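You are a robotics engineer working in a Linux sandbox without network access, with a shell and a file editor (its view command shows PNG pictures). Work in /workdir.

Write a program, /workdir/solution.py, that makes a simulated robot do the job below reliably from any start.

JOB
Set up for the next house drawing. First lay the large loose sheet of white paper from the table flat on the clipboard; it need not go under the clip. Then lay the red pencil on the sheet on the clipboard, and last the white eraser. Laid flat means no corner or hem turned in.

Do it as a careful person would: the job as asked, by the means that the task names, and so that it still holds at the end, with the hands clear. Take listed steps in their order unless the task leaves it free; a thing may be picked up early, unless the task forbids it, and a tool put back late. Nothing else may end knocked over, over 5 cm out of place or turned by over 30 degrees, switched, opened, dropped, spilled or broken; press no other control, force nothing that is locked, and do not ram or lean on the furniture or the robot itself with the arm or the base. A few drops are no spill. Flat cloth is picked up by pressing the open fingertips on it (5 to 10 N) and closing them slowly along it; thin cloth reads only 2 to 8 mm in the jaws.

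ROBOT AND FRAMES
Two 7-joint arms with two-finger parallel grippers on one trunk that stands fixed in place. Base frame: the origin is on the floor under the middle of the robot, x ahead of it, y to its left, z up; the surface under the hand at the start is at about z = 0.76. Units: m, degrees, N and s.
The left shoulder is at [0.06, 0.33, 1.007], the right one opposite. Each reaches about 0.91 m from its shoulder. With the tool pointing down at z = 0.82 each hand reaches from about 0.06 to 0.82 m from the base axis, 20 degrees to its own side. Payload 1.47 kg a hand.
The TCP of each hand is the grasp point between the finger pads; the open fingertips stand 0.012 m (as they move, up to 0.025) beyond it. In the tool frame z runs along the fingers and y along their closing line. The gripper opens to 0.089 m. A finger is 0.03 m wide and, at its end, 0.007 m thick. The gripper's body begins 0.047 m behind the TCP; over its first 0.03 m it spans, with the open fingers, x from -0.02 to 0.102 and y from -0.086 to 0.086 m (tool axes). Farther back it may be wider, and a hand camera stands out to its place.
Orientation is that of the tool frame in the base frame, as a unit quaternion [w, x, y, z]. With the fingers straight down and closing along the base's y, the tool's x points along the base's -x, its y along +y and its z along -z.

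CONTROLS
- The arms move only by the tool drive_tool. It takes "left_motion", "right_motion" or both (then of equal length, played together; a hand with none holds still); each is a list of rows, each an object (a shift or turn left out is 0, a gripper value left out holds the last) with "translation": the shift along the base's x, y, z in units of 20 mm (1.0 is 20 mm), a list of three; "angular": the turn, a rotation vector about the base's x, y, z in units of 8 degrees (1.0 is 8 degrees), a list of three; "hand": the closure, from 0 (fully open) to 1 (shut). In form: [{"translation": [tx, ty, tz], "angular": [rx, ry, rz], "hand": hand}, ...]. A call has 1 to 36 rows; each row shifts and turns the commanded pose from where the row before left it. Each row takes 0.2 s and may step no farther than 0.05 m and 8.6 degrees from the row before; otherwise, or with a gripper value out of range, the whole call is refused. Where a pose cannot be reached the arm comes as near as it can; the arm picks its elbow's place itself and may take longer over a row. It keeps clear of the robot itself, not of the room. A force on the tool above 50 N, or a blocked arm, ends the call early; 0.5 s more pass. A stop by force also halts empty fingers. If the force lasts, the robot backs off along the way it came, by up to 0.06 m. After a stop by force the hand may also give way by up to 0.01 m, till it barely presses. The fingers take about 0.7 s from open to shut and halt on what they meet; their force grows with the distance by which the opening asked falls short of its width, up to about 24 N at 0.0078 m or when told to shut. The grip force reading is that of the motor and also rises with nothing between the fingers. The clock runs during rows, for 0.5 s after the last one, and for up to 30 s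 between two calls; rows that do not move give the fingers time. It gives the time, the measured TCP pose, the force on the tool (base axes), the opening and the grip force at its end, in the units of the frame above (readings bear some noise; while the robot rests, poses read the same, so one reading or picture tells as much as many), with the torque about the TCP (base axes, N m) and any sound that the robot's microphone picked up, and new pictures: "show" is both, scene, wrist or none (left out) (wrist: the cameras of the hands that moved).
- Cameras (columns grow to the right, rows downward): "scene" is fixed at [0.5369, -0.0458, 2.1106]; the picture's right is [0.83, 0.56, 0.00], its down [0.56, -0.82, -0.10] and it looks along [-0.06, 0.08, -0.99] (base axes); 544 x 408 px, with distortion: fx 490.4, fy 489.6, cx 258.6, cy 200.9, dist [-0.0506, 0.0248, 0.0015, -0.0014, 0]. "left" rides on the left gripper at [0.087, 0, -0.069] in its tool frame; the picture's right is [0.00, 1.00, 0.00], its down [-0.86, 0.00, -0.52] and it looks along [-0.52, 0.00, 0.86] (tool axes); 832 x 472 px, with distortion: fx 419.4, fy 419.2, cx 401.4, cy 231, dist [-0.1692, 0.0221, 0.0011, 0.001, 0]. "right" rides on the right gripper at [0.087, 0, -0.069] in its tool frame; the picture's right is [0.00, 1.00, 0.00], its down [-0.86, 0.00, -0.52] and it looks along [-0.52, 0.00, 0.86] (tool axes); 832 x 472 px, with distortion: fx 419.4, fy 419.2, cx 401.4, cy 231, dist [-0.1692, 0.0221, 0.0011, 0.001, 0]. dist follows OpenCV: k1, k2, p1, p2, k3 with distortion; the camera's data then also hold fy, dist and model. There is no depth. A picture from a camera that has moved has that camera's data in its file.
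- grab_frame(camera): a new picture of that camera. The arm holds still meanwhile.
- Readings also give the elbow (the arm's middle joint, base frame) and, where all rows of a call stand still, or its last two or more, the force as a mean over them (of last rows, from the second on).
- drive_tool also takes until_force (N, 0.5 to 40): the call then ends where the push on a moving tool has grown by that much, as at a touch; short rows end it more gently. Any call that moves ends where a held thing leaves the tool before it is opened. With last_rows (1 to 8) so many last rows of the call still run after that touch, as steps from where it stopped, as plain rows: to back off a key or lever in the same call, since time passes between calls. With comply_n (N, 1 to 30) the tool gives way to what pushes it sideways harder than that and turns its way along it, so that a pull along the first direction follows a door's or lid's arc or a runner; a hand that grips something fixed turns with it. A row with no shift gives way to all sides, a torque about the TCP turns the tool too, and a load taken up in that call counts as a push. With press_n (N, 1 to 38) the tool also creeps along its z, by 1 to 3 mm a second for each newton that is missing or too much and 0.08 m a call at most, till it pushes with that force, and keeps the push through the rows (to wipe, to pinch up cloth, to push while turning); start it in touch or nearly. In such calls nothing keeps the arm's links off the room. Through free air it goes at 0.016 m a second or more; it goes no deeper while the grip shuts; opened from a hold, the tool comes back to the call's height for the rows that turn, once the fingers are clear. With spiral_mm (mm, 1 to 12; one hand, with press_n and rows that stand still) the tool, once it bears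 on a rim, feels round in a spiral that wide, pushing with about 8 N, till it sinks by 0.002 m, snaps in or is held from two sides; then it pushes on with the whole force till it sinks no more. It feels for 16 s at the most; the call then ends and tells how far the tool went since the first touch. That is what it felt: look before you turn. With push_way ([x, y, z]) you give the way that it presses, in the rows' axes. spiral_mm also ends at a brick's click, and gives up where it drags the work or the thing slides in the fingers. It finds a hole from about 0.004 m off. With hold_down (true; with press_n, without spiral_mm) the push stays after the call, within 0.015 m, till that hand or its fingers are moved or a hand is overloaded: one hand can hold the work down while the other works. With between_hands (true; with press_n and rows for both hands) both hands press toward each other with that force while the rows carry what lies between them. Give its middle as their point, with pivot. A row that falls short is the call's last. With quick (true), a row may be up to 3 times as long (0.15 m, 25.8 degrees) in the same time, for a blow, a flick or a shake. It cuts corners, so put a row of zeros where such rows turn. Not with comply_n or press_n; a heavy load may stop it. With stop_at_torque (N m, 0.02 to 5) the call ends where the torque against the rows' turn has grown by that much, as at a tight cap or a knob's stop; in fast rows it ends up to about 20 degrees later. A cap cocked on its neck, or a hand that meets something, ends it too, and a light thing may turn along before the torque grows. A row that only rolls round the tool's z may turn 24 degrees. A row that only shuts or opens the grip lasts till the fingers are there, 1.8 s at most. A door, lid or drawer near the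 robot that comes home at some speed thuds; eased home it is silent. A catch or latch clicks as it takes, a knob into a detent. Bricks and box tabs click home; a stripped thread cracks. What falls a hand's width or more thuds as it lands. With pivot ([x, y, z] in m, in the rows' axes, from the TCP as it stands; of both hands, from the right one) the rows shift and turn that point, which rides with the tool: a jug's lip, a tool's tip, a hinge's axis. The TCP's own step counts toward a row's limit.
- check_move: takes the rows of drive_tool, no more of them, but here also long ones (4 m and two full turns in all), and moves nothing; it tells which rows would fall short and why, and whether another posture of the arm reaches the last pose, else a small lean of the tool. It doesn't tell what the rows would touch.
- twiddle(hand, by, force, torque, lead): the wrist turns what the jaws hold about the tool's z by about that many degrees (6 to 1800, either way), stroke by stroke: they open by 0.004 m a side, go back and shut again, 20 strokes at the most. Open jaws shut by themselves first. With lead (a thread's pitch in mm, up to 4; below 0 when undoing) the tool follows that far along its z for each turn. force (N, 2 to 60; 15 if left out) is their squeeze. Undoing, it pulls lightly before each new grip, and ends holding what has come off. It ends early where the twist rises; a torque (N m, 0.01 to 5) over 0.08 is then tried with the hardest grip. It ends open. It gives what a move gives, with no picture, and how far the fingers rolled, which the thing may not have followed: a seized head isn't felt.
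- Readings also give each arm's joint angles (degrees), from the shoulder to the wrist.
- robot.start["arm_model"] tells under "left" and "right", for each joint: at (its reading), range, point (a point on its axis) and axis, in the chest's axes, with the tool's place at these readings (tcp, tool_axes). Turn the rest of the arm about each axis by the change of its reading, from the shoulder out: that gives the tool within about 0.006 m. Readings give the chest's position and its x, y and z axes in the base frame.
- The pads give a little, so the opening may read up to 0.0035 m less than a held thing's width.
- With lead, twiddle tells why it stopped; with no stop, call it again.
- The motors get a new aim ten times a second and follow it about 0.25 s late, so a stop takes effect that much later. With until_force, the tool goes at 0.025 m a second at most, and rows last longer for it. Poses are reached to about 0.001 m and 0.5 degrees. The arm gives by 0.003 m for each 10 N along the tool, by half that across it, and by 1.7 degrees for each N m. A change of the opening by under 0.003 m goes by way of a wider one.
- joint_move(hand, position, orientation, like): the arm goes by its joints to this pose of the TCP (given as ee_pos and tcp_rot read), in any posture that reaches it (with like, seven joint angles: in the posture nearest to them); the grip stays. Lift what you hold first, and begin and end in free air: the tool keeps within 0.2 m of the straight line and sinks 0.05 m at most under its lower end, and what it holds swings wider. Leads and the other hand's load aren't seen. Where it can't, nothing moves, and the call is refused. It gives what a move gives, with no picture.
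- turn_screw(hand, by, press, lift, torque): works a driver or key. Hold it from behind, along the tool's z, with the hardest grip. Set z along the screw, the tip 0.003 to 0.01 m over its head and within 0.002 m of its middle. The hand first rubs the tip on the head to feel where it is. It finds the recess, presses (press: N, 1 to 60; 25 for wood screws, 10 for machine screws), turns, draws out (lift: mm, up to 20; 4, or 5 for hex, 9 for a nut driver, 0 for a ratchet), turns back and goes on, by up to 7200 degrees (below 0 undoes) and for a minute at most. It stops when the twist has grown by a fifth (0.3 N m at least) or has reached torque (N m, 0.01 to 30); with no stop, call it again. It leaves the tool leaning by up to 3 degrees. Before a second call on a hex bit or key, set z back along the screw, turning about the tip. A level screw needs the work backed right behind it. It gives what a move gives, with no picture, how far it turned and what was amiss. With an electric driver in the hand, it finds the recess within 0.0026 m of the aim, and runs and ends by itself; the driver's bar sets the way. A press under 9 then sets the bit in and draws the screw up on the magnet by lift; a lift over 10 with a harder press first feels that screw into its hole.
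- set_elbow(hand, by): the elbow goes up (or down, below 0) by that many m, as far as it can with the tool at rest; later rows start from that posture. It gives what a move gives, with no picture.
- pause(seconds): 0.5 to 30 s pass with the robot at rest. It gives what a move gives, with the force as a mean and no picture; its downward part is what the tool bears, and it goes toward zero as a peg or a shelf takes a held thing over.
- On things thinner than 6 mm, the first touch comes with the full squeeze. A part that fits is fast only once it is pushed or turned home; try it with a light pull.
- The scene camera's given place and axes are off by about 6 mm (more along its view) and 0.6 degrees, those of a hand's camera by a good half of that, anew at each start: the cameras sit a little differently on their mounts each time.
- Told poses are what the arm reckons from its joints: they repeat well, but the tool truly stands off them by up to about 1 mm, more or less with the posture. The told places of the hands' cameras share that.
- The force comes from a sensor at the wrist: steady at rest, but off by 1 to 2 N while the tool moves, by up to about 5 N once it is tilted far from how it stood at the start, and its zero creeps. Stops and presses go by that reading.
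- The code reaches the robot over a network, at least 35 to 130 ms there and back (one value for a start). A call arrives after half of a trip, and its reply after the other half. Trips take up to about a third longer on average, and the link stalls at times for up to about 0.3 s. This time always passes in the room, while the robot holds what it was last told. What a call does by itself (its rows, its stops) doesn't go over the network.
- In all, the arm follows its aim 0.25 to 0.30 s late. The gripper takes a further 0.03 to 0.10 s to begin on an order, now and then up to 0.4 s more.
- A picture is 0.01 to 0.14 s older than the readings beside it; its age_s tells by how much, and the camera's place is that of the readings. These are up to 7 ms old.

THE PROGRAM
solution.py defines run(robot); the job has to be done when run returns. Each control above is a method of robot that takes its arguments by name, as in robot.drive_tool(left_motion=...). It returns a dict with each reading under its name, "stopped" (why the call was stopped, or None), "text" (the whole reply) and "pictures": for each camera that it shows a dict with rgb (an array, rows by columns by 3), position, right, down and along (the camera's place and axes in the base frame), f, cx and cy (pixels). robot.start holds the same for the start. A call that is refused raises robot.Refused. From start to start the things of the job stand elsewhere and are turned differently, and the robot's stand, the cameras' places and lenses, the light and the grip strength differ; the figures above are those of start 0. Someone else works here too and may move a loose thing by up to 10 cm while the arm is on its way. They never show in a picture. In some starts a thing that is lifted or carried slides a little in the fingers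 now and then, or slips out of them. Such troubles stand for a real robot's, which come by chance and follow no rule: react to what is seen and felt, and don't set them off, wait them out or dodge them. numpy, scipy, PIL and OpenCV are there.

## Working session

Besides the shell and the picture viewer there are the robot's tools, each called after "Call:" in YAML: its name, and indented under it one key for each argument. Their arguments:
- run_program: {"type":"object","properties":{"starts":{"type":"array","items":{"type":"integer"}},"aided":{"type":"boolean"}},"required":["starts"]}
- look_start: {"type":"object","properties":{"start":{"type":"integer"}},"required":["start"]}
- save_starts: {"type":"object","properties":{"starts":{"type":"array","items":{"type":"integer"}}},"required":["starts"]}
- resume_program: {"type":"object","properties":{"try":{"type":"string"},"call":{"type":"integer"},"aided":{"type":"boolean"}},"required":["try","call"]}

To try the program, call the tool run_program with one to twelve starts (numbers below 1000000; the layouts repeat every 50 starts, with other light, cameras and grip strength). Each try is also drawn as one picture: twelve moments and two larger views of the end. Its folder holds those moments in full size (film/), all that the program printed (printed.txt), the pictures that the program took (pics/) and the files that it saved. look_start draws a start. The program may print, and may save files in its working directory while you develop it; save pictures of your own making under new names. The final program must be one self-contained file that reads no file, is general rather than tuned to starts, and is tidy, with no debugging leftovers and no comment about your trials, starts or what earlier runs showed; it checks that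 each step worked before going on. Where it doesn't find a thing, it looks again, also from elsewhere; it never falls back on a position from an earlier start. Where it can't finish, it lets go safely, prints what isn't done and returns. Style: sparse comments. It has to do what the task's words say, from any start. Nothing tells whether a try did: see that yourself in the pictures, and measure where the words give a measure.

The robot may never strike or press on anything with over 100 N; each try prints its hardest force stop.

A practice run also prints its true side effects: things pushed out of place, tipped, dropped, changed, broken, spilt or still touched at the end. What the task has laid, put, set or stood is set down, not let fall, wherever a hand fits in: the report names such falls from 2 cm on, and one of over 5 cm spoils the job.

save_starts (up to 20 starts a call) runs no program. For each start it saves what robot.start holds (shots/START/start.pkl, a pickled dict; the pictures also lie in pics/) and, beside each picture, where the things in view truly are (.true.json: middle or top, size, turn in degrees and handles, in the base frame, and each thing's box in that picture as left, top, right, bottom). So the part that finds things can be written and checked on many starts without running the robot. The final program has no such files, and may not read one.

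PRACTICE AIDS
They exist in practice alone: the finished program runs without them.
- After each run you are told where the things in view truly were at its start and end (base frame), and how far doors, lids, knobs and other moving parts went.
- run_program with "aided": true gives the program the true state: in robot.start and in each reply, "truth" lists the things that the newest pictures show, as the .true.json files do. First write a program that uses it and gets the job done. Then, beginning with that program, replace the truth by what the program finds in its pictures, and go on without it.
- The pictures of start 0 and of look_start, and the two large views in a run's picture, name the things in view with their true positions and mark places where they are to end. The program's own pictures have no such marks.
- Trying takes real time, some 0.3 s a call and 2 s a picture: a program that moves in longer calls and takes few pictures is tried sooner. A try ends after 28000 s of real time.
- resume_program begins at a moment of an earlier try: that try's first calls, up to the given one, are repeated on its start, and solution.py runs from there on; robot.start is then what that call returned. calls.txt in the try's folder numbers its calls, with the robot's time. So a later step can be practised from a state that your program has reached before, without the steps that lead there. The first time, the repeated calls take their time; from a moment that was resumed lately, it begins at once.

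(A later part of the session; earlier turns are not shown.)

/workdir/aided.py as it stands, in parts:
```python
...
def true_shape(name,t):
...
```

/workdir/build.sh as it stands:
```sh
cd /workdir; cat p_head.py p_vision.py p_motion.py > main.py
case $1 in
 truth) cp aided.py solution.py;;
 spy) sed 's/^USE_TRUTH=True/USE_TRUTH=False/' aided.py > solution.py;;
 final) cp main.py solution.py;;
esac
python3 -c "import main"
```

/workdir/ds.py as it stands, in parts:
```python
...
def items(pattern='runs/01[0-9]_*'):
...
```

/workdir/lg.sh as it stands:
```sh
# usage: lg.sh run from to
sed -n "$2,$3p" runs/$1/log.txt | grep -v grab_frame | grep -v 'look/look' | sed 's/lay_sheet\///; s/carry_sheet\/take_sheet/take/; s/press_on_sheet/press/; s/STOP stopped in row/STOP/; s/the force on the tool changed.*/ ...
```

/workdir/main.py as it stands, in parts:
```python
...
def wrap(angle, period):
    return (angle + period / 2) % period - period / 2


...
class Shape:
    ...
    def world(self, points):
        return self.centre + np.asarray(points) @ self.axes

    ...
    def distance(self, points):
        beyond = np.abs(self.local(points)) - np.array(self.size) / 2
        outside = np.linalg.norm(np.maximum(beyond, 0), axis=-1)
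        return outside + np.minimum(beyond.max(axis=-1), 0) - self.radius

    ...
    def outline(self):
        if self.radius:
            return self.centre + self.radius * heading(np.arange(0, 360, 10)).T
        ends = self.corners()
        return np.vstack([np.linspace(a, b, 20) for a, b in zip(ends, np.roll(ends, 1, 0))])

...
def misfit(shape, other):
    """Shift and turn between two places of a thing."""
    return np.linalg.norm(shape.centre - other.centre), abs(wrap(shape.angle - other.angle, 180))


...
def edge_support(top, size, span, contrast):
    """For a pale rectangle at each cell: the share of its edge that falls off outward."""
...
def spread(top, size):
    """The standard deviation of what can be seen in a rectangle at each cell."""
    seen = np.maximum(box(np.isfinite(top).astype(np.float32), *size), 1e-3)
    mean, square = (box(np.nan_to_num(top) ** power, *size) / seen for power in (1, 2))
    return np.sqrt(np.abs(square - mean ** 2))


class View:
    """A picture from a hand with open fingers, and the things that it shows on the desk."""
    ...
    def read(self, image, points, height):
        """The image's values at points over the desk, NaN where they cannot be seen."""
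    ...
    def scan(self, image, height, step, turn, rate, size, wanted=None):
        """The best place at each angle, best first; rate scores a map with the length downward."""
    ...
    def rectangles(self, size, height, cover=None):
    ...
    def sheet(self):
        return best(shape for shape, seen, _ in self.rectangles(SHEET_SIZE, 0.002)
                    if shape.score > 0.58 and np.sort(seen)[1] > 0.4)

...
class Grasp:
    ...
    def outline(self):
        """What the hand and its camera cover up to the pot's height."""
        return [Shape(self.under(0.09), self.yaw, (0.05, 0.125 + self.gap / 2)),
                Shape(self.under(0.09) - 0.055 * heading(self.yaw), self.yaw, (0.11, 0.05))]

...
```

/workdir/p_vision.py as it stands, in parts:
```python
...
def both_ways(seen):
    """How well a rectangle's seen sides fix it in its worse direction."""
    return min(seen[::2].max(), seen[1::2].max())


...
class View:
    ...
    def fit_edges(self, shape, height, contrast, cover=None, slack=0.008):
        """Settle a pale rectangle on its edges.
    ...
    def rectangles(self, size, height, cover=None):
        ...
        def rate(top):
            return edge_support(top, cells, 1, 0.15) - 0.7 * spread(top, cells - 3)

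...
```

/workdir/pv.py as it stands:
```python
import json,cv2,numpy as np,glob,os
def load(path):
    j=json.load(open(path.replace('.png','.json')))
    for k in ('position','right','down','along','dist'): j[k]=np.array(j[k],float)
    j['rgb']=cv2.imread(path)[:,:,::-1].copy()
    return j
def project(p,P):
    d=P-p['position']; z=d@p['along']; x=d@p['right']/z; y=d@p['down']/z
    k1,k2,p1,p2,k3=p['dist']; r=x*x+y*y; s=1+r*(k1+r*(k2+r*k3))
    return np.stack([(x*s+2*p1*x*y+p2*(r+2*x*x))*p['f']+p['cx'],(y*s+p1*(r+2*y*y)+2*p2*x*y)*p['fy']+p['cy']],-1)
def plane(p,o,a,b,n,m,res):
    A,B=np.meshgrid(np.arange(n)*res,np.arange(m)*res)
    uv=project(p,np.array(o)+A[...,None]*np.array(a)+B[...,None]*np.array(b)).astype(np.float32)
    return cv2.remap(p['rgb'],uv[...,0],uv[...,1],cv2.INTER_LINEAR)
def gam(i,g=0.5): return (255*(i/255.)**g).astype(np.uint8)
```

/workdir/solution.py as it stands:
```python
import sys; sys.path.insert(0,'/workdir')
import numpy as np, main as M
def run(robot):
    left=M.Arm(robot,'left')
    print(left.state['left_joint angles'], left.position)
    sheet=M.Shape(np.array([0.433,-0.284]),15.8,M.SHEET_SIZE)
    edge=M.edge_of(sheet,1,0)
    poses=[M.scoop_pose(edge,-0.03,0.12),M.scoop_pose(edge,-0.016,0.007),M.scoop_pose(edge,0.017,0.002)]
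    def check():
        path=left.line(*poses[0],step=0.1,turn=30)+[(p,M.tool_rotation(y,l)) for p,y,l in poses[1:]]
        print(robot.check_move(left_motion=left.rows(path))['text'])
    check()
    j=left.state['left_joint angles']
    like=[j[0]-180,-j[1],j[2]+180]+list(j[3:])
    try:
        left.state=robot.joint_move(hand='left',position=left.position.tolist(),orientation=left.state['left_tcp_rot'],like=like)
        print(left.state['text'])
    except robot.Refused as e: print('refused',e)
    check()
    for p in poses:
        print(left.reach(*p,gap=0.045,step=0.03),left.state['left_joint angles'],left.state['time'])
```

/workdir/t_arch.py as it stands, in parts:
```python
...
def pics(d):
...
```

```bash
cd /workdir && for r in 047_start152 047_start192; do echo == $r; grep -n -B2 -E "\?  clipboard" runs/$r/log.txt | grep -v "^--" | cut -c1-150 | grep -E "clipboard|grab_frame|hover" | grep -v hover; done; cat t_arch.py | head -30
```

```text
== 047_start152
13-12 lay_sheet/locate/look/view grab_frame {'camera': 'left'}
14:   ?  clipboard [ 0.551 -0.024] 274.9 s0.90 err [-3. -2.] -0.1
37-32 lay_sheet/locate/look/view grab_frame {'camera': 'left'}
38:   ?  clipboard [ 0.557 -0.024] 274.9 s0.83 err [ 3. -2.] -0.1
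75-61 lay_sheet/locate/look/view grab_frame {'camera': 'left'}
76:   ?  clipboard [ 0.557 -0.024] 274.9 s0.83 err [ 3. -2.] -1.1
109-85 lay_item/lay_sheet/locate/look/view grab_frame {'camera': 'left'}
110:   ?  clipboard [ 0.557 -0.024] 274.9 s0.83 err [ 3. -2.] -1.1
144-109 lay_item/lay_sheet/locate/look/view grab_frame {'camera': 'left'}
145:   ?  clipboard [ 0.557 -0.024] 274.9 s0.83 err [ 3. -2.] -1.1
176-130 lay_item/lay_sheet/locate/look/view grab_frame {'camera': 'left'}
177:   ?  clipboard [ 0.677 -0.394] 1.1 s0.59 err [ 123. -372.] 85.1
179-132 lay_item/lay_sheet/locate/look/view grab_frame {'camera': 'right'}
180:   ?  clipboard [ 0.548 -0.02 ] 274.7 s0.43 err [-6.  2.] -1.3
194-142 lay_item/lay_sheet/locate/look/view grab_frame {'camera': 'left'}
195:   ?  clipboard [ 0.548 -0.02 ] 274.7 s0.43 err [-6.  2.] -1.3
== 047_start192
13-12 lay_sheet/locate/look/view grab_frame {'camera': 'left'}
14:   ?  clipboard NONE 
16-14 lay_sheet/locate/look/view grab_frame {'camera': 'left'}
17:   ?  clipboard NONE 
19-16 lay_sheet/locate/look/view grab_frame {'camera': 'left'}
20:   ?  clipboard [0.532 0.015] 90.2 s0.52 
22-18 lay_sheet/locate/look/view grab_frame {'camera': 'left'}
23:   ?  clipboard NONE 
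46-38 lay_sheet/locate/look/view grab_frame {'camera': 'left'}
47:   ?  clipboard [0.533 0.005] 90.2 s0.83 err [-3. -5.] -0.8
86-68 lay_sheet/locate/look/view grab_frame {'camera': 'left'}
87:   ?  clipboard [ 0.472 -0.048] 0.1 s0.57 err [-64. -58.] -90.9
89-70 lay_sheet/locate/look/view grab_frame {'camera': 'left'}
90:   ?  clipboard [0.533 0.005] 90.2 s0.83 err [-3. -5.] -0.8
103-81 lay_sheet/locate/look/view grab_frame {'camera': 'left'}
104:   ?  clipboard [0.533 0.005] 90.2 s0.83 err [-3. -5.] -0.8
134-102 lay_item/lay_sheet/locate/look/view grab_frame {'camera': 'left'}
135:   ?  clipboard [0.533 0.005] 90.2 s0.83 err [-3. -5.] -0.8
168-124 lay_item/lay_sheet/locate/look/view grab_frame {'camera': 'left'}
169:   ?  clipboard [0.533 0.005] 90.2 s0.83 err [-3. -5.] -0.8
import sys,json,glob,re,cv2,numpy as np, main as M, aided as A
def pics(d):
    fs=sorted(f for f in glob.glob(d+'/pics/*.png') if not f.split('/')[-1].startswith('000'))
    ts=sorted(glob.glob(d+'/truth_*.json'))
    assert len(fs)==len(ts),(len(fs),len(ts))
    out={}
    for f,t in zip(fs,ts):
        j=json.load(open(t)); c={k:(np.array(v) if isinstance(v,list) else v) for k,v in j['cam'].items()}
        c['rgb']=cv2.imread(f)[...,::-1]; c['truth']=j['truth']; out[int(t[-8:-5])]=c
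    return out
def rect(c,edge,px=0.0004):
    s=np.arange(-0.06,0.06,px); h=np.arange(0.035,-0.01,-px)
    S,H=np.meshgrid(s,h); u=-edge.axes[1]
    P=np.dstack([edge.centre[0]+S*u[0],edge.centre[1]+S*u[1],0.76+H])
    r=P-c['position']; z=r@c['along']; x=r@c['right']/z; y=r@c['down']/z
    k1,k2,p1,p2,k3=c['dist']; q=x*x+y*y; sc=1+q*(k1+q*k2)
    col=(x*sc+2*p1*x*y+p2*(q+2*x*x))*c['f']+c['cx']; row=(y*sc+p1*(q+2*y*y)+2*p2*x*y)*c['fy']+c['cy']
    im=cv2.remap(np.ascontiguousarray(c['rgb'][...,::-1]),col.astype('f4'),row.astype('f4'),1)
    im=(255*(im/255.)**0.6).astype('u1')
    for hh in (0,0.01,0.02): im[int((0.035-hh)/px),::6]=(0,255,0)
    for ss in (-0.015,0.015): im[::4,int((ss+0.06)/px)]=(0,0,255)
    return im
def takes(d):
    P=pics(d); res=[]
    for l in open(d+'/log.txt'):
        if l.startswith('EDGE'):
            m=re.match(r'EDGE (\[.*?\]) (\S+) ',l); res.append((M.Shape(np.array(eval(m[1])),float(m[2])),[]))
        elif res and re.search(r'take_sheet/(bow_sheet/)?view grab',l): res[-1][1].append(P[int(l.split()[0])])
    return res
if __name__=='__main__':
```

```bash
cd /workdir && cat > t_cb.py <<'E'
import numpy as np, cv2, main as M, aided as A, t_arch
def draw(c,shapes):
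    im=np.ascontiguousarray(c['rgb'][...,::-1]).copy()
    for s,col in shapes:
        if not s: continue
        P=np.insert(s.outline(),2,0.763,axis=1); r=P-c['position']; z=r@c['along']; x=r@c['right']/z; y=r@c['down']/z
        k1,k2,p1,p2,k3=c['dist']; q=x*x+y*y; sc=1+q*(k1+q*k2)
        for a,b in zip(x*sc*c['f']+c['cx'],y*sc*c['fy']+c['cy']): cv2.circle(im,(int(a),int(b)),1,col,-1)
    return im
if __name__=='__main__':
    ims=[]
    for r,ns in (('047_start152',(130,)),('047_start192',(12,14,16,18,68))):
        P=t_arch.pics('runs/'+r)
        for n in ns:
            v=M.View(P[n]); 
            print(r,n,[(s.centre.round(3).tolist(),round(s.angle,1),round(s.score,2),seen.round(2).tolist(),h.round(2).tolist()) for s,seen,h in v.rectangles(M.BOARD_SIZE,0.003,v.sheet)][:3], 'sheet',v.sheet and v.sheet.centre.round(3))
            ims.append(draw(P[n],[(v.sheet,(255,0,0)),(v.clipboard,(0,0,255))]))
    cv2.imwrite('v/cb.png',np.vstack([np.hstack(ims[i:i+2]) for i in (0,2,4)]))
E
python3 t_cb.py; sh lg.sh 047_start192 1 30 250
```

```text
047_start152 130 [([0.678, -0.394], np.float64(1.1), np.float64(0.54), [0.04, 0.14, 0.46, 1.0], [0.93, 0.68, 0.0, 0.0]), ([0.677, -0.394], np.float64(1.1), np.float64(0.59), [0.04, 0.14, 0.61, 1.0], [0.93, 0.68, 0.0, 0.0]), ([0.617, -0.335], np.float64(90.2), np.float64(0.58), [0.0, 0.75, 0.96, 0.0], [1.0, 0.11, 0.0, 0.64])] sheet [ 0.564 -0.042]
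047_start192 12 [([0.329, 0.34], np.float64(89.2), np.float64(0.23), [0.18, 0.0, 0.07, 0.43], [0.29, 1.0, 0.5, 0.0]), ([0.975, 0.445], np.float64(87.2), np.float64(0.25), [0.32, 0.18, 0.0, 0.0], [0.57, 0.71, 1.0, 1.0]), ([0.975, -0.416], np.float64(102.7), np.float64(0.11), [0.0, 0.21, 0.0, 0.0], [1.0, 0.64, 0.68, 1.0])] sheet [ 0.425 -0.286]
047_start192 14 [([0.119, -0.29], np.float64(72.0), np.float64(0.0), [0.0, 0.0, 0.0, 0.0], [1.0, 1.0, 1.0, 1.0]), ([0.896, 0.316], np.float64(173.8), np.float64(0.04), [0.0, 0.0, 0.0, 0.07], [0.86, 1.0, 1.0, 0.93]), ([0.916, 0.311], np.float64(171.0), np.float64(0.0), [0.0, 0.0, 0.0, 0.0], [0.96, 1.0, 1.0, 1.0])] sheet [ 0.423 -0.317]
047_start192 16 [([0.618, 0.457], np.float64(179.4), np.float64(0.44), [0.36, 0.93, 0.0, 0.0], [0.0, 0.0, 1.0, 0.79]), ([0.618, 0.457], np.float64(-0.6), np.float64(0.44), [0.0, 0.0, 0.36, 0.93], [1.0, 0.79, 0.0, 0.0]), ([0.328, 0.48], np.float64(89.5), np.float64(0.29), [0.5, 0.32, 0.11, 0.25], [0.0, 0.0, 0.0, 0.0])] sheet None
047_start192 18 [([0.329, 0.345], np.float64(89.4), np.float64(0.31), [0.21, 0.0, 0.25, 0.46], [0.29, 1.0, 0.46, 0.0]), ([0.976, 0.445], np.float64(88.1), np.float64(0.23), [0.25, 0.21, 0.0, 0.0], [0.57, 0.71, 1.0, 1.0]), ([0.938, 0.46], np.float64(71.9), np.float64(0.03), [0.04, 0.04, 0.0, 0.0], [0.54, 0.46, 1.0, 1.0])] sheet [ 0.425 -0.286]
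047_start192 68 [([0.528, 0.008], np.float64(90.2), np.float64(0.5), [0.11, 0.04, 0.93, 0.75], [0.5, 0.0, 0.07, 0.0]), ([0.325, -0.342], np.float64(89.4), np.float64(0.33), [0.0, 0.0, 0.0, 0.82], [0.46, 1.0, 1.0, 0.0]), ([0.325, -0.341], np.float64(89.4), np.float64(0.34), [0.04, 0.0, 0.0, 0.82], [0.46, 1.0, 1.0, 0.0])] sheet [0.526 0.025]
1 2.8 spy_sv/survey/look/hover r p[0.481, -0.461, 1.1548] F[-0.2, 0.3, 0.0] g0.0888 ez1.27 j7 -175.6 J[86, -27, -77, 83]   
3 4.2 spy_sv/survey/look/hover r p[0.4602, -0.3194, 1.1365] F[-0.2, -0.6, 0.0] g0.0888 ez1.26 j7 -154.1 J[111, -30, -82, 82]   
5 6.3 spy_sv/survey/look/hover l p[0.2802, 0.2807, 1.1372] F[-0.4, -0.1, -0.4] g0.0888 ez1.26 j7 -143.8 J[61, -40, -31, 115]   
7 8.3 spy_sv/survey/look/hover l p[0.4811, 0.2596, 1.1542] F[-0.2, -0.7, -0.4] g0.0888 ez1.30 j7 -167.5 J[70, -5, -57, 88]   
9 10.2 spy_sv/survey/look/hover l p[0.4411, 0.0295, 1.1375] F[-0.6, 0.3, 0.9] g0.0888 ez1.26 j7 -155.4 J[64, 25, -49, 61]   
   ?  survey {'sheet': ([0.43, -0.293], 0.91), 'clipboard': ([0.538, 0.015], 0.79), 'pencil': ([0.375, 0.352], 0.99), 'eraser': ([0.362, 0.146], 1.0), 'pot': ([0.59, 0.252], 0.94), 'lamp': ([0.554, 0.581], 0.94)} 512
11 29.6 locate/look/hover l p[0.4724, 0.0152, 1.116] F[-0.2, 0.0, -0.1] g0.0888 ez1.26 j7 -156.9 J[68, 26, -52, 65]   
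   ?  clipboard NONE 
13 33.3 locate/look/hover l p[0.4433, -0.0009, 1.0299] F[-0.3, -0.5, -0.5] g0.0888 ez1.26 j7 -155.7 J[76, 23, -52, 83]   
   ?  clipboard NONE 
15 37.2 locate/look/hover l p[0.4015, 0.2799, 1.1172] F[0.0, -0.4, -0.4] g0.0888 ez1.29 j7 -157.2 J[76, -20, -56, 100]   
   ?  clipboard [0.532 0.015] 90.2 s0.52 
17 41.6 locate/look/hover l p[0.4724, 0.016, 1.1156] F[0.0, 0.8, -0.2] g0.0888 ez1.25 j7 -157.5 J[69, 27, -54, 64]   
   ?  clipboard NONE 
19 44.8 locate/look/hover r p[0.4119, -0.293, 1.1075] F[-0.1, -0.3, 0.4] g0.0888 ez1.26 j7 -147.9 J[93, -33, -64, 99]   
   ?  sheet [ 0.431 -0.293] 89.5 s0.88 err [ 0. -3.] 0.1
21 49.8 ready_sheet/press/reach l p[0.5324, 0.065, 0.9104] F[0.1, 0.2, 0.1] g0.0888 ez1.22 j7 -87.2 J[87, 39, -72, 103]   
22 51.0 ready_sheet/press/reach l p[0.5317, 0.0657, 0.8298] F[0.1, -0.1, 0.3] g0.0888 ez1.20 j7 -91.0 J[83, 45, -65, 107]   
23 53.7 ready_sheet/press/touch l p[0.5316, 0.065, 0.7902] F[-0.1, 0.0, -0.2] g0.0888 ez1.19 j7 -92.5 J[81, 47, -60, 107]   
24 55.5 ready_sheet/press/touch l p[0.5319, 0.065, 0.7754] F[-0.1, 0.1, 0.3] g0.0888 ez1.18 j7 -93.6 J[80, 49, -59, 107] STOP 6 (left: force
```

View /workdir/v/cb.png

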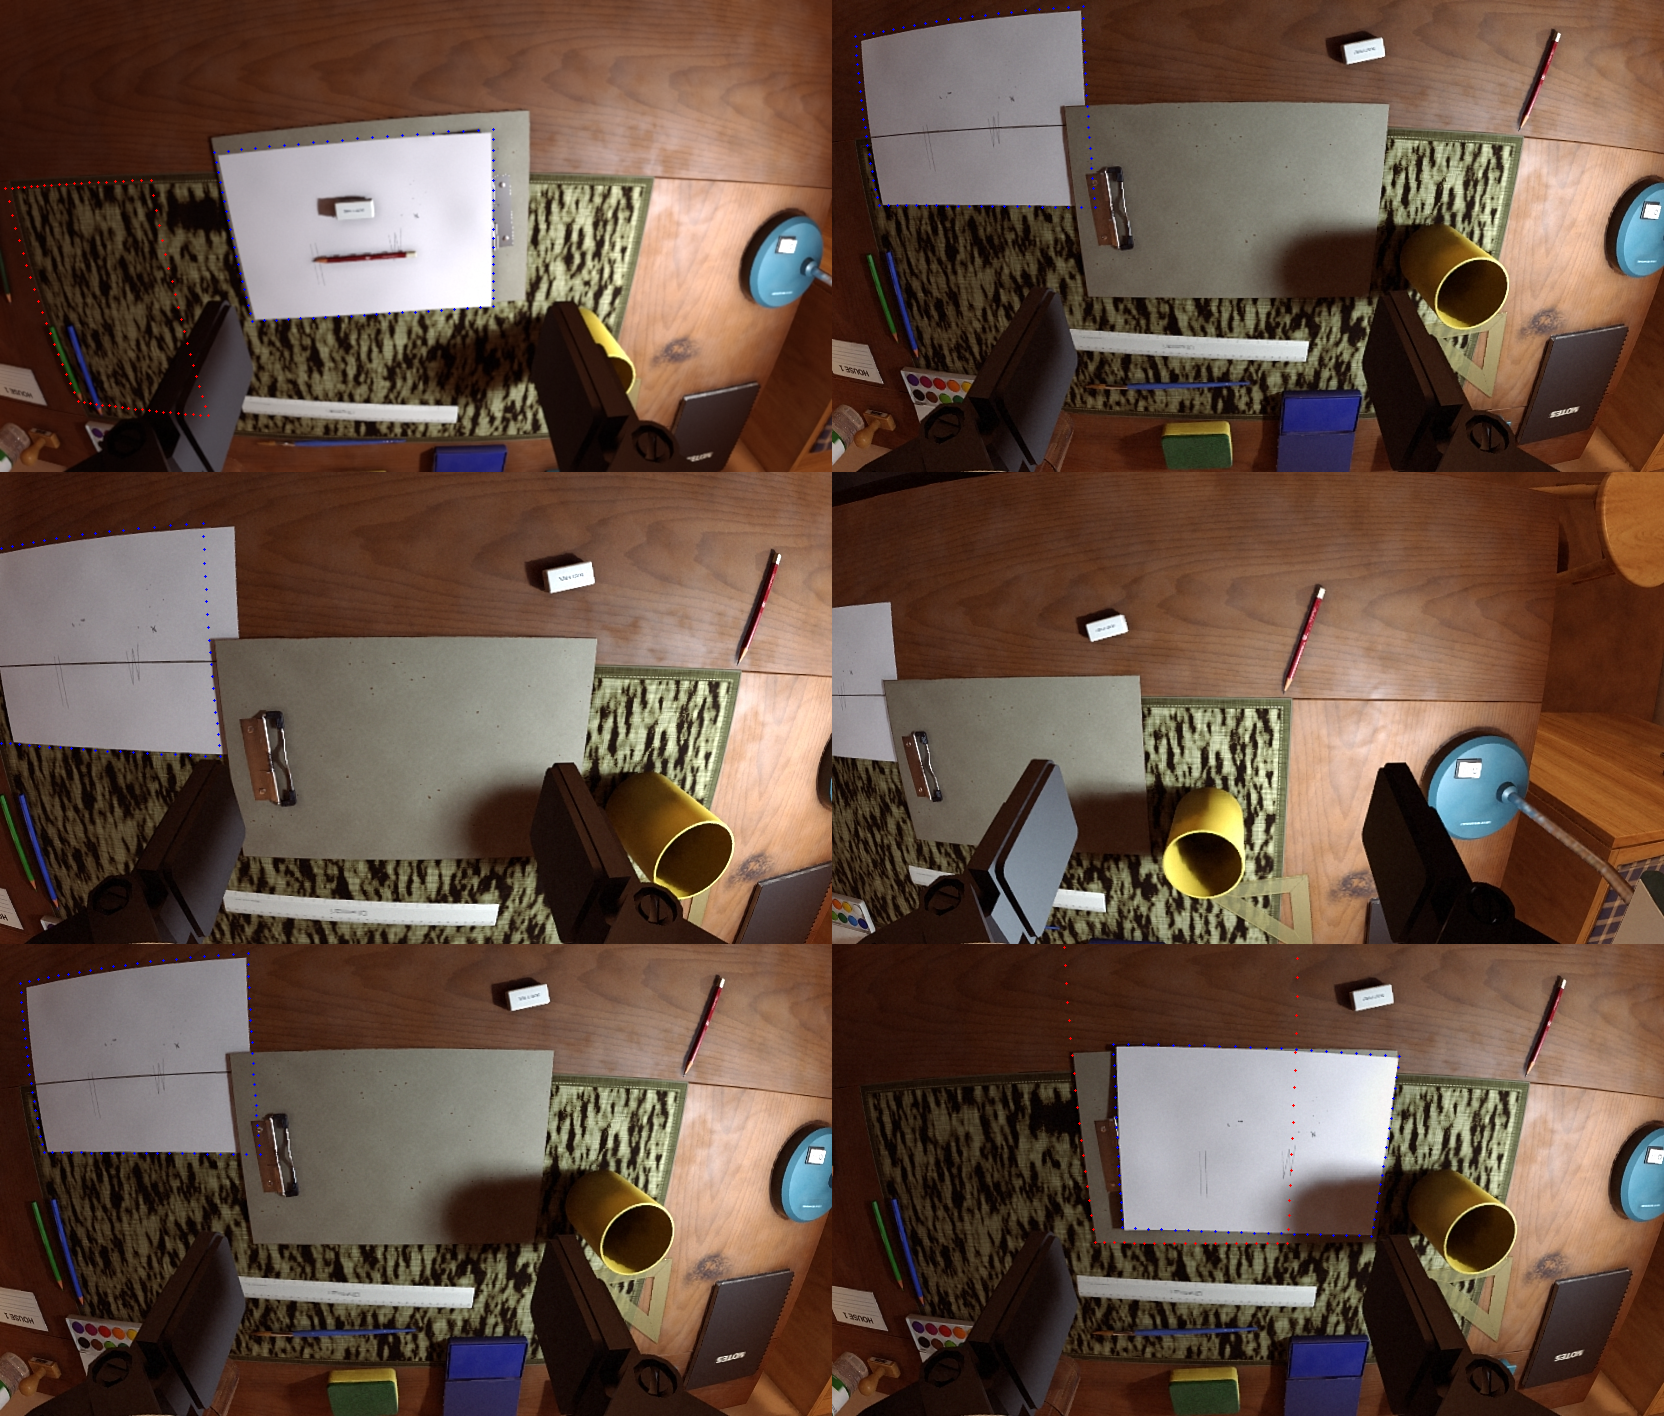

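```bash
cd /workdir && cat ds.py; echo ------; cat ev.py; echo -----; cat e6.py | head -40; nproc; free -g | head -2; ls runs | wc -l; ls runs/*/truth_*.json | wc -l; ls shots | wc -l
```

```text
import glob,json,os,numpy as np
from pv import load
import aided as A
def items(pattern='runs/01[0-9]_*'):
    for r in sorted(glob.glob(pattern)):
        ts=sorted(glob.glob(r+'/truth_*.json'))
        ps=[f for f in sorted(glob.glob(r+'/pics/*.png')) if not os.path.basename(f).startswith('000') and 'scene' not in f]
        if len(ps)!=len(ts): continue
        T=[A.T(json.load(open(t))) for t in ts]
        for i,f in enumerate(ps):
            t={}
            for j in sorted(range(len(T)),key=lambda j:-abs(j-i)-0.5*(j<i)): t.update(T[j])
            yield f,t
def all_items():
    return list(items('runs/0[1-9][0-9]_*'))+list(items('runs/[1-9][0-9][0-9]_*'))
------
import sys,time,numpy as np
from multiprocessing import Pool
import cv2; cv2.setNumThreads(1)
from ds import *; from pv import load,project
ns={}; exec(open('p_head.py').read()+open('p_vision.py').read(),ns)
View=ns['View']; wrap=ns['wrap']
def visible(v,s):
    return np.isfinite(v.read(v.blue,s.outline(),0)).mean()
def one(a):
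    f,t,names=a; v=View(load(f)); out=[]
    for n in names:
        t0=time.time(); s=getattr(v,n); dt=time.time()-t0; g=A.true_shape(n,t)
        vis=visible(v,g) if g else 0
        e=(s.centre-g.centre) if s and g else None
        da=wrap(s.angle-g.angle,360 if n=='clipboard' and CLIP else 180) if s and g else None
        out.append((f,n,vis,s.score if s else None,e,da,dt,s.centre if s else None,round(v.range,2)))
    return out
CLIP='clip' in sys.argv
if __name__=='__main__':
    names=sys.argv[1].split(','); D=all_items()
    if len(sys.argv)>2 and sys.argv[2].isdigit(): D=D[::int(sys.argv[2])]
    pat=[a[1:] for a in sys.argv if a.startswith('@')]
    if pat: D=[d for d in D if any(p in d[0] for p in pat)]
    with Pool(2) as P: R=sum(P.map(one,[(f,t,names) for f,t in D]),[])
    for n in names:
        r=[x for x in R if x[1]==n]
        tol={'pencil':0.016,'pot':0.02,'lamp':0.025}.get(n,0.014); at={'pencil':5,'eraser':10,'pot':999,'lamp':999}.get(n,2.5)
        ok=[x for x in r if x[4] is not None and np.linalg.norm(x[4])<tol and abs(x[5])<at]
        bad=[x for x in r if x[3] is not None and not any(x is y for y in ok)]
        miss=[x for x in r if x[3] is None and x[2]>0.85]
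        print(f"== {n}: ok {len(ok)} bad {len(bad)} miss {len(miss)} time {np.mean([x[6] for x in r]):.2f}")
        if ok:
            E=np.array([x[4] for x in ok])*1000
            print('  rms',np.sqrt((E**2).mean(0)).round(1),'max',np.abs(E).max(0).round(1),'ang max',np.max([abs(x[5]) for x in ok]).round(1),'score pct',np.percentile([x[3] for x in ok],[0,5,25,50]).round(2),'full-vis min',np.min([x[3] for x in ok if x[2]>0.95] or [0]).round(2))
        for x in bad[:12]: print('  BAD',x[0][5:],'vis %.2f'%x[2],'score %.2f'%x[3],x[7].round(3),None if x[4] is None else ((x[4]*1000).round(0),round(x[5],1)),x[8])
        for x in miss[:12]: print('  MISS',x[0][5:],'vis %.2f'%x[2],x[8])
-----

FROM=0.10
class Done(Exception): pass
def take_sheet(self, sheet, edge, hold, trust):
    left,right=self.left,self.right; sp=M.scoop_pose
    self.watch(edge.world([-0.1,0]))
    if not (right.press(edge.world([-FROM,0]), edge.angle-360) and (self.sheet_is_at(sheet) or trust)): return False
    log('EDGE',edge.centre.tolist(),edge.angle,hold.centre.tolist())
    left.move(*sp(edge,-0.03,0.12),gap=M.SCOOP_GAP); left.reach(*sp(edge,-0.02,0.008),step=0.02)
    start=right.gap; left.view()
    for slack in (0.006,0.0095):
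        right.move(right.position,gap=start-slack,count=3,press_n=4,hold_down=True); left.view()
    under=left.reach(*sp(edge,-0.004,0.002),step=0.006) and left.reach(*sp(edge,0.011,0.002),step=0.004)
    left.view()
    right.move(right.position,gap=M.FULL_GAP,count=4,press_n=4,hold_down=True)
    if under:
        left.move(*sp(edge,M.SCOOP_DEPTH,0.003),step=0.004); left.view()
        left.move(*sp(hold,M.SCOOP_DEPTH,0.003),step=0.008)
        left.move(*sp(hold,M.SCOOP_DEPTH,0.01,0),gap=0,count=8)
    right.move(M.at_height(edge.world([-FROM-0.03,0]),0.2))
    return under and left.gap>M.EMPTY_GAP
def only_sheet(self):
    self.survey(); self.lay_sheet(); self.left.hover(self.seen['sheet'].centre,0.36); self.left.view()
M.Job.take_sheet=take_sheet; M.Job.run=only_sheet
2
               total        used        free      shared  buff/cache   available
Mem:               3           0           3           0           0           3
144
3347
30
```

```bash
cd /workdir && cat > cbset.py <<'E'
import re,glob,json,pickle,numpy as np,cv2,main as M,aided as A
from pv import load
import os
out=[]
done=set()
for r in sorted(glob.glob('runs/0[1-9][0-9]_*'),reverse=True):
    st=r.split('start')[1]
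    ts=sorted(glob.glob(r+'/truth_*.json'))
    ps=[f for f in sorted(glob.glob(r+'/pics/*.png')) if not os.path.basename(f).startswith('000') and 'scene' not in f]
    if st in done or len(ps)!=len(ts) or len(ps)<12 or not os.path.exists(r+'/log.txt'): continue
    L=open(r+'/log.txt').read().splitlines()
    if not any('survey' in l for l in L[:3]): continue
    done.add(st)
    T=[A.T(json.load(open(t))) for t in ts]; ns=[int(t[-8:-5]) for t in ts]
    want=[4]
    for a,b in zip(L,L[1:]):
        if '?  clipboard' in b and 'grab_frame' in a: want.append(ns.index(int(a.split()[0])))
    for i in want:
        t={}
        for j in sorted(range(len(T)),key=lambda j:-abs(j-i)-0.5*(j<i)): t.update(T[j])
        b,s=A.true_shape('clipboard',t),A.true_shape('sheet',t)
        out.append(dict(f=ps[i],start=int(st),i=i,board=b,sheet=s,covered=bool(b.distance(s.centre)<0)))
pickle.dump(out,open('v/cbset.pkl','wb'))
print(len(out),len(done),sum(o['covered'] for o in out))
ims=[]
for o in out:
    if o['i']==4:
        c=load(o['f']); v=M.View(c)
        P=o['board'].world(np.stack(np.meshgrid(np.arange(-0.23,0.23,0.002),np.arange(-0.16,0.16,0.002)),-1))
        im=np.dstack([v.read(c['rgb'][...,k].astype('f4'),P,0.003) for k in (2,1,0)])
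        im=np.nan_to_num(im).astype('u1').copy(); cv2.putText(im,str(o['start']),(2,14),0,0.5,(0,255,0),1); ims.append(im)
while len(ims)%8: ims.append(ims[0]*0)
cv2.imwrite('v/cb.png',np.vstack([np.hstack(ims[i:i+8]) for i in range(0,len(ims),8)]))
E
python3 cbset.py
```

```text
459 68 241
```

View /workdir/v/cb.png

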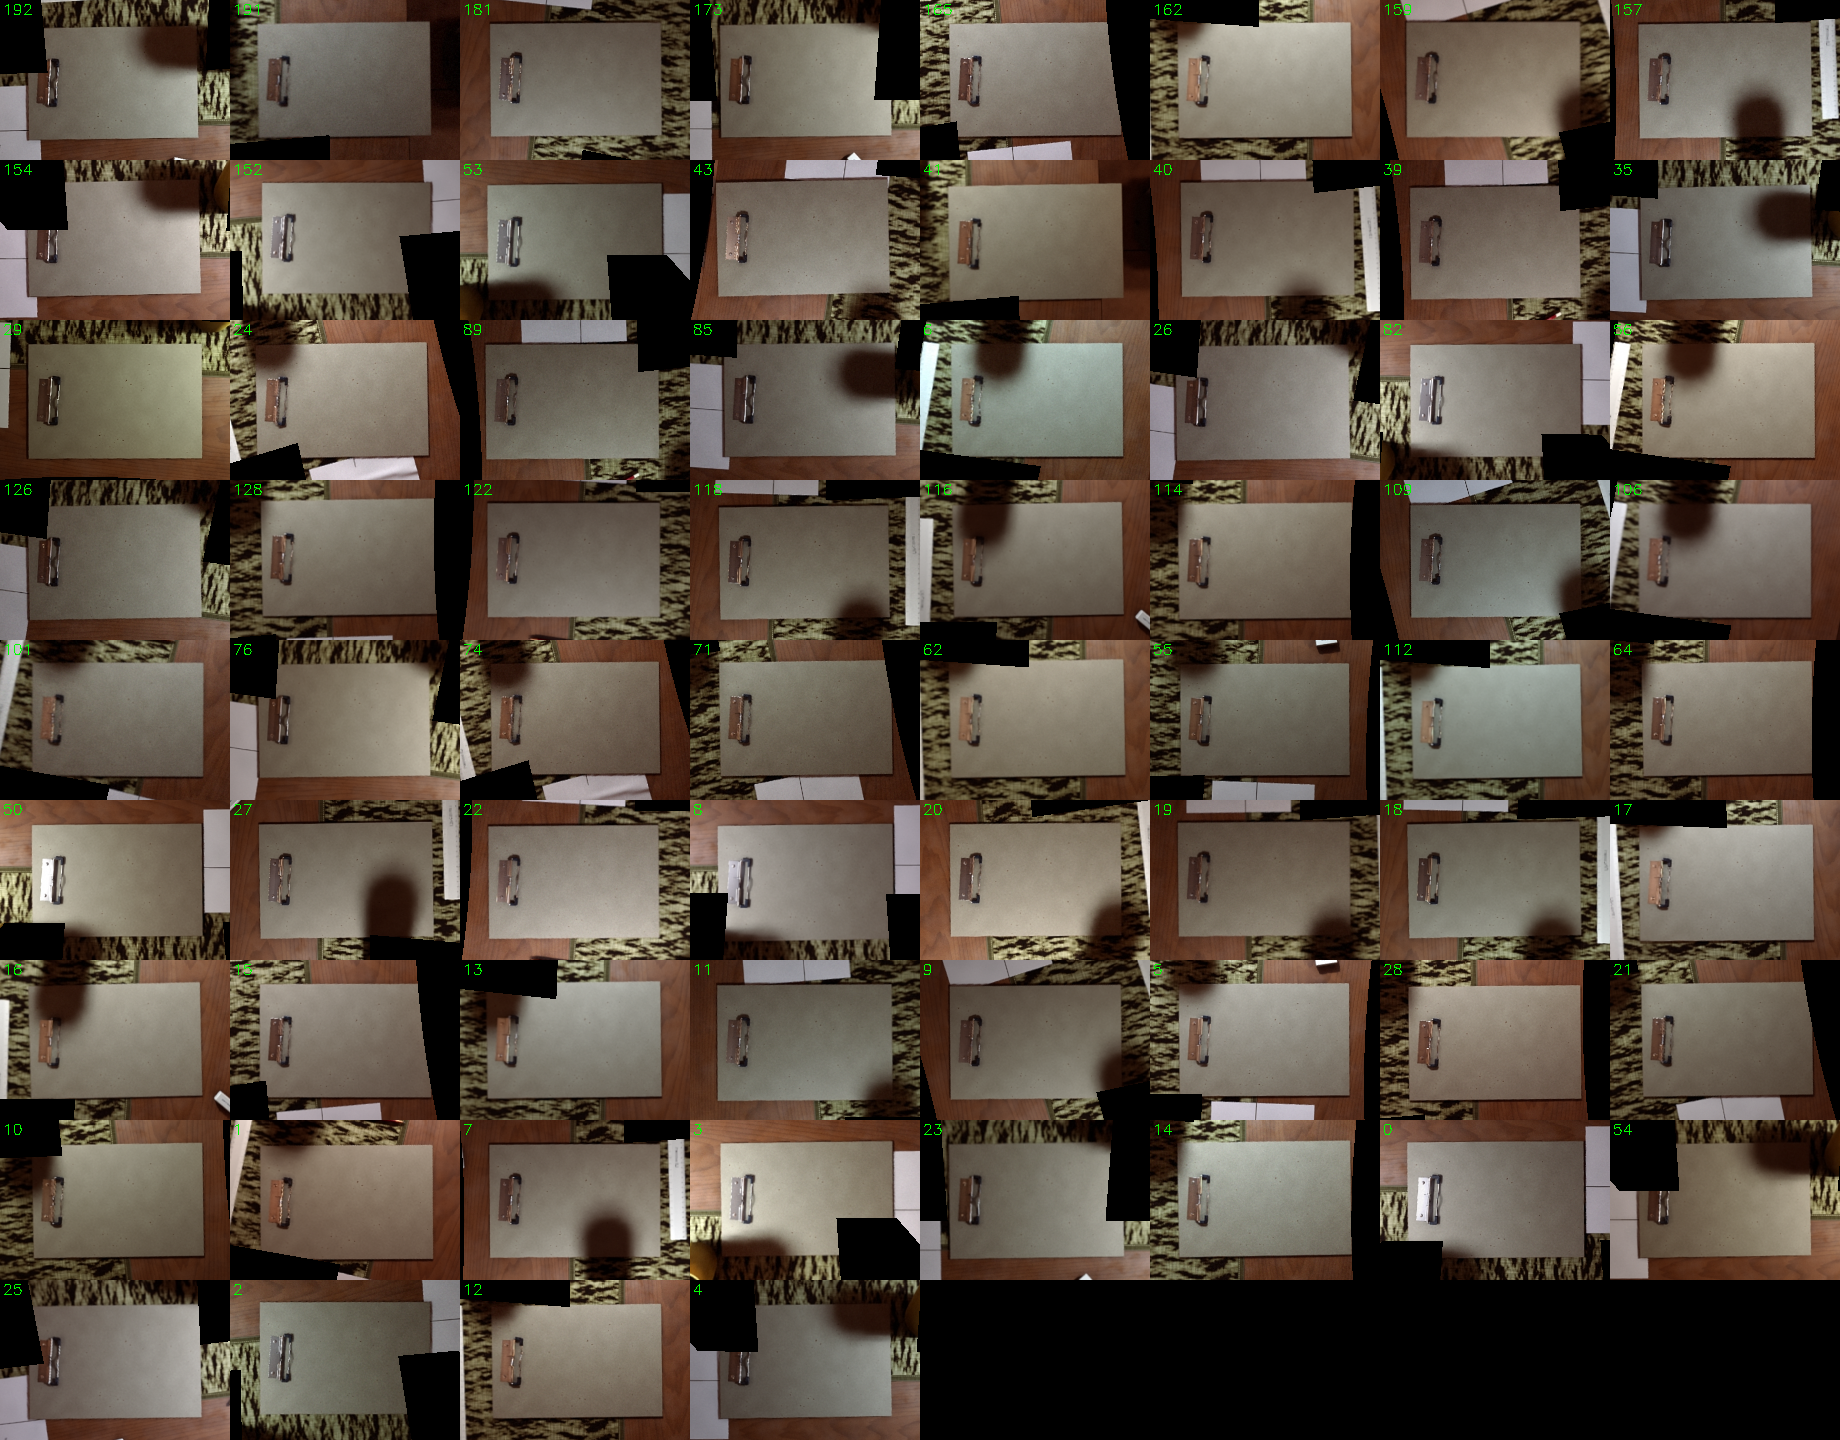

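```bash
cd /workdir && cat > cbev.py <<'E'
import sys,pickle,numpy as np,cv2,main as M
from multiprocessing import Pool
from pv import load
cv2.setNumThreads(1)
D=pickle.load(open('v/cbset.pkl','rb'))
def sheet(o): return M.View(load(o['f'])).sheet
if __name__=='__main__' and sys.argv[1]=='sheets':
    with Pool(2) as P: S=P.map(sheet,D)
    for o,s in zip(D,S): o['seen_sheet']=s
    pickle.dump(D,open('v/cbset.pkl','wb'))
    for o,s in zip(D,S):
        if s and (M.misfit(s,o['sheet'])[0]>0.015 or M.misfit(s,o['sheet'])[1]>3): print('bad sheet',o['f'],np.round(M.misfit(s,o['sheet']),3),round(s.score,2),o['covered'])
        if not s and o['covered']: print('no sheet',o['f'])
E
time python3 cbev.py sheets
```

```text
bad sheet runs/047_start192/pics/016_left.png [0.028 0.609] 0.67 False
no sheet runs/015_start4/pics/091_right.png
real	4m0.802s
user	7m26.775s
sys	0m3.520s
```

```bash
cd /workdir && cat > cbev2.py <<'E'
import sys,pickle,numpy as np,cv2,main as M
from multiprocessing import Pool
from pv import load
cv2.setNumThreads(1)
D=pickle.load(open('v/cbset.pkl','rb'))
size=M.BOARD_SIZE; cells=np.array(size)/0.0025
def rough(top,size):
    g=np.hypot(*np.gradient(top)); 
    seen=np.maximum(M.box(np.isfinite(g).astype('f4'),*size),1e-3)
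    return M.box(np.nan_to_num(np.minimum(g,0.1)),*size)/seen
V={'cur':lambda t:M.edge_support(t,cells,1,0.15)-0.7*M.spread(t,cells-3),
   's2':lambda t:M.edge_support(t,cells,2,0.15)-0.7*M.spread(t,cells-4),
   's2r':lambda t:M.edge_support(t,cells,2,0.15)-5*rough(t,cells-4),
   's1r':lambda t:M.edge_support(t,cells,1,0.15)-5*rough(t,cells-4)}
def one(o):
    v=M.View(load(o['f'])); cover=o['seen_sheet']; res={}
    vis=np.isfinite(v.read(v.blue,o['board'].outline(),0)).mean()
    bare=cover and (lambda p:cover.distance(p)>0.001)
    for k,rate in V.items():
        S=v.scan(v.blue,0.003,0.0025,1.5,rate,size,bare)
        good=[s.score for s in S if M.misfit(s,o['board'])[0]<0.02 and M.misfit(s,o['board'])[1]<3]
        bad=[s.score for s in S if M.misfit(s,o['board'])[0]>0.03 or M.misfit(s,o['board'])[1]>20]
        res[k]=(max(good,default=-1),max(bad,default=-1))
    return vis,res
if __name__=='__main__':
    seen={}; E=[]
    for o in D:
        k=(o['start'],o['covered']); seen[k]=seen.get(k,0)+1
        if seen[k]<=(1 if o['covered'] else 2) or o['start'] in (192,152): E.append(o)
    with Pool(2) as P: R=P.map(one,E)
    pickle.dump((E,R),open('v/cb2.pkl','wb'))
    for cov in (False,True):
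        for k in V:
            m=np.array([r[1][k][0]-r[1][k][1] for o,r in zip(E,R) if o['covered']==cov and r[0]>0.7])
            print(cov,k,len(m),'lost',(m<0).sum(),np.percentile(m,[0,2,5,10,25,50]).round(2))
E
time python3 cbev2.py
```

```text
False cur 138 lost 8 [-0.08 -0.06 -0.    0.06  0.13  0.27]
False s2 138 lost 1 [-1.26  0.05  0.11  0.17  0.25  0.36]
False s2r 138 lost 0 [0.04 0.05 0.12 0.17 0.24 0.35]
False s1r 138 lost 4 [-0.05 -0.02  0.04  0.06  0.14  0.27]
True cur 77 lost 19 [-1.26 -1.22 -0.42 -0.1   0.    0.15]
True s2 77 lost 7 [-1.35 -0.1  -0.05  0.03  0.12  0.21]
True s2r 77 lost 11 [-1.5  -0.13 -0.1  -0.03  0.04  0.16]
True s1r 77 lost 16 [-1.41 -0.73 -0.15 -0.07  0.03  0.13]
real	7m4.363s
user	13m37.183s
sys	0m1.653s
```

```bash
cd /workdir && cp p_vision.py v/p_vision_3a.py && python3 - <<'E'
s=open('p_vision.py').read()
s=s.replace("return edge_support(top, cells, 1, 0.15) - 0.7 * spread(top, cells - 3)","return edge_support(top, cells, 2, 0.15) - 0.7 * spread(top, cells - 4)")
open('p_vision.py','w').write(s)
E
sh build.sh spy; cat > cbev3.py <<'E'
import sys,pickle,numpy as np,cv2,main as M
from multiprocessing import Pool
from pv import load
cv2.setNumThreads(1)
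D=pickle.load(open('v/cbset.pkl','rb'))
def one(o):
    v=M.View(load(o['f']))
    vis=np.isfinite(v.read(v.blue,o['board'].outline(),0)).mean()
    return vis,v.sheet,v.clipboard,v.fit_edges(o['board'],0.003,0.07,v.sheet)
if __name__=='__main__':
    with Pool(2) as P: R=P.map(one,D)
    pickle.dump(R,open('v/cb3.pkl','wb'))
E
time python3 cbev3.py; cat > cbrep.py <<'E'
import pickle,numpy as np,main as M
D=pickle.load(open('v/cbset.pkl','rb')); R=pickle.load(open('v/cb3.pkl','rb'))
for o,(vis,s,b,loc) in zip(D,R):
    if s and (M.misfit(s,o['sheet'])[0]>0.015 or M.misfit(s,o['sheet'])[1]>3): print('bad sheet',o['f'],np.round(M.misfit(s,o['sheet']),3),round(s.score,2),o['covered'])
    if not s and o['seen_sheet']: print('lost sheet',o['f'],o['covered'])
for cov in (False,True):
    ok=[];n=0
    for o,(vis,s,b,loc) in zip(D,R):
        if o['covered']!=cov: continue
        n+=1
        if b and (M.misfit(b,o['board'])[0]>0.013 or M.misfit(b,o['board'])[1]>2.5 or (b.score>0.55 and abs(M.wrap(b.angle-o['board'].angle,360))>90)): print('BAD',cov,o['f'],np.round(M.misfit(b,o['board']),3),round(b.score,2),'local',round(M.both_ways(loc[1]),2))
        elif b: ok.append(b.score)
        elif not cov or M.both_ways(loc[1])<=0.5: print('MISS',cov,o['f'],round(vis,2),'local',loc[1].round(2),loc[2].round(2))
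    print(cov,n,len(ok),np.percentile(ok,[0,5,10,25,50]).round(2))
E
python3 cbrep.py
```

```text
lost sheet runs/045_start53/pics/011_left.png False
bad sheet runs/045_start40/pics/011_left.png [0.018 0.018] 0.7 False
bad sheet runs/045_start40/pics/014_left.png [0.018 0.007] 0.69 False
MISS False runs/047_start192/pics/016_left.png 0.68 local [0.43 0.89 0.   0.21] [0.57 0.11 1.   0.21]
MISS False runs/047_start192/pics/019_left.png 0.84 local [0.64 0.96 0.54 0.04] [0.   0.   0.   0.82]
MISS False runs/045_start53/pics/011_left.png 0.82 local [0.07 0.29 0.89 1.  ] [0.39 0.32 0.   0.  ]
False 218 215 [0.64 0.71 0.78 0.86 0.91]
MISS True runs/024_start7/pics/104_left.png 0.72 local [0.   1.   0.   0.14] [1.   0.   1.   0.86]
MISS True runs/015_start4/pics/084_right.png 0.81 local [0.   0.29 1.   0.25] [1.   0.   0.   0.75]
MISS True runs/015_start4/pics/087_left.png 0.85 local [0.36 0.07 1.   0.21] [0.64 0.29 0.   0.79]
MISS True runs/015_start4/pics/089_left.png 0.81 local [0.   0.11 0.36 0.86] [1.   0.21 0.64 0.14]
MISS True runs/015_start4/pics/108_left.png 0.68 local [0.   1.   0.46 0.5 ] [0.89 0.   0.54 0.21]
True 241 220 [0.39 0.66 0.7  0.77 0.86]
real	6m29.376s
user	12m42.828s
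sys	0m2.226s
```

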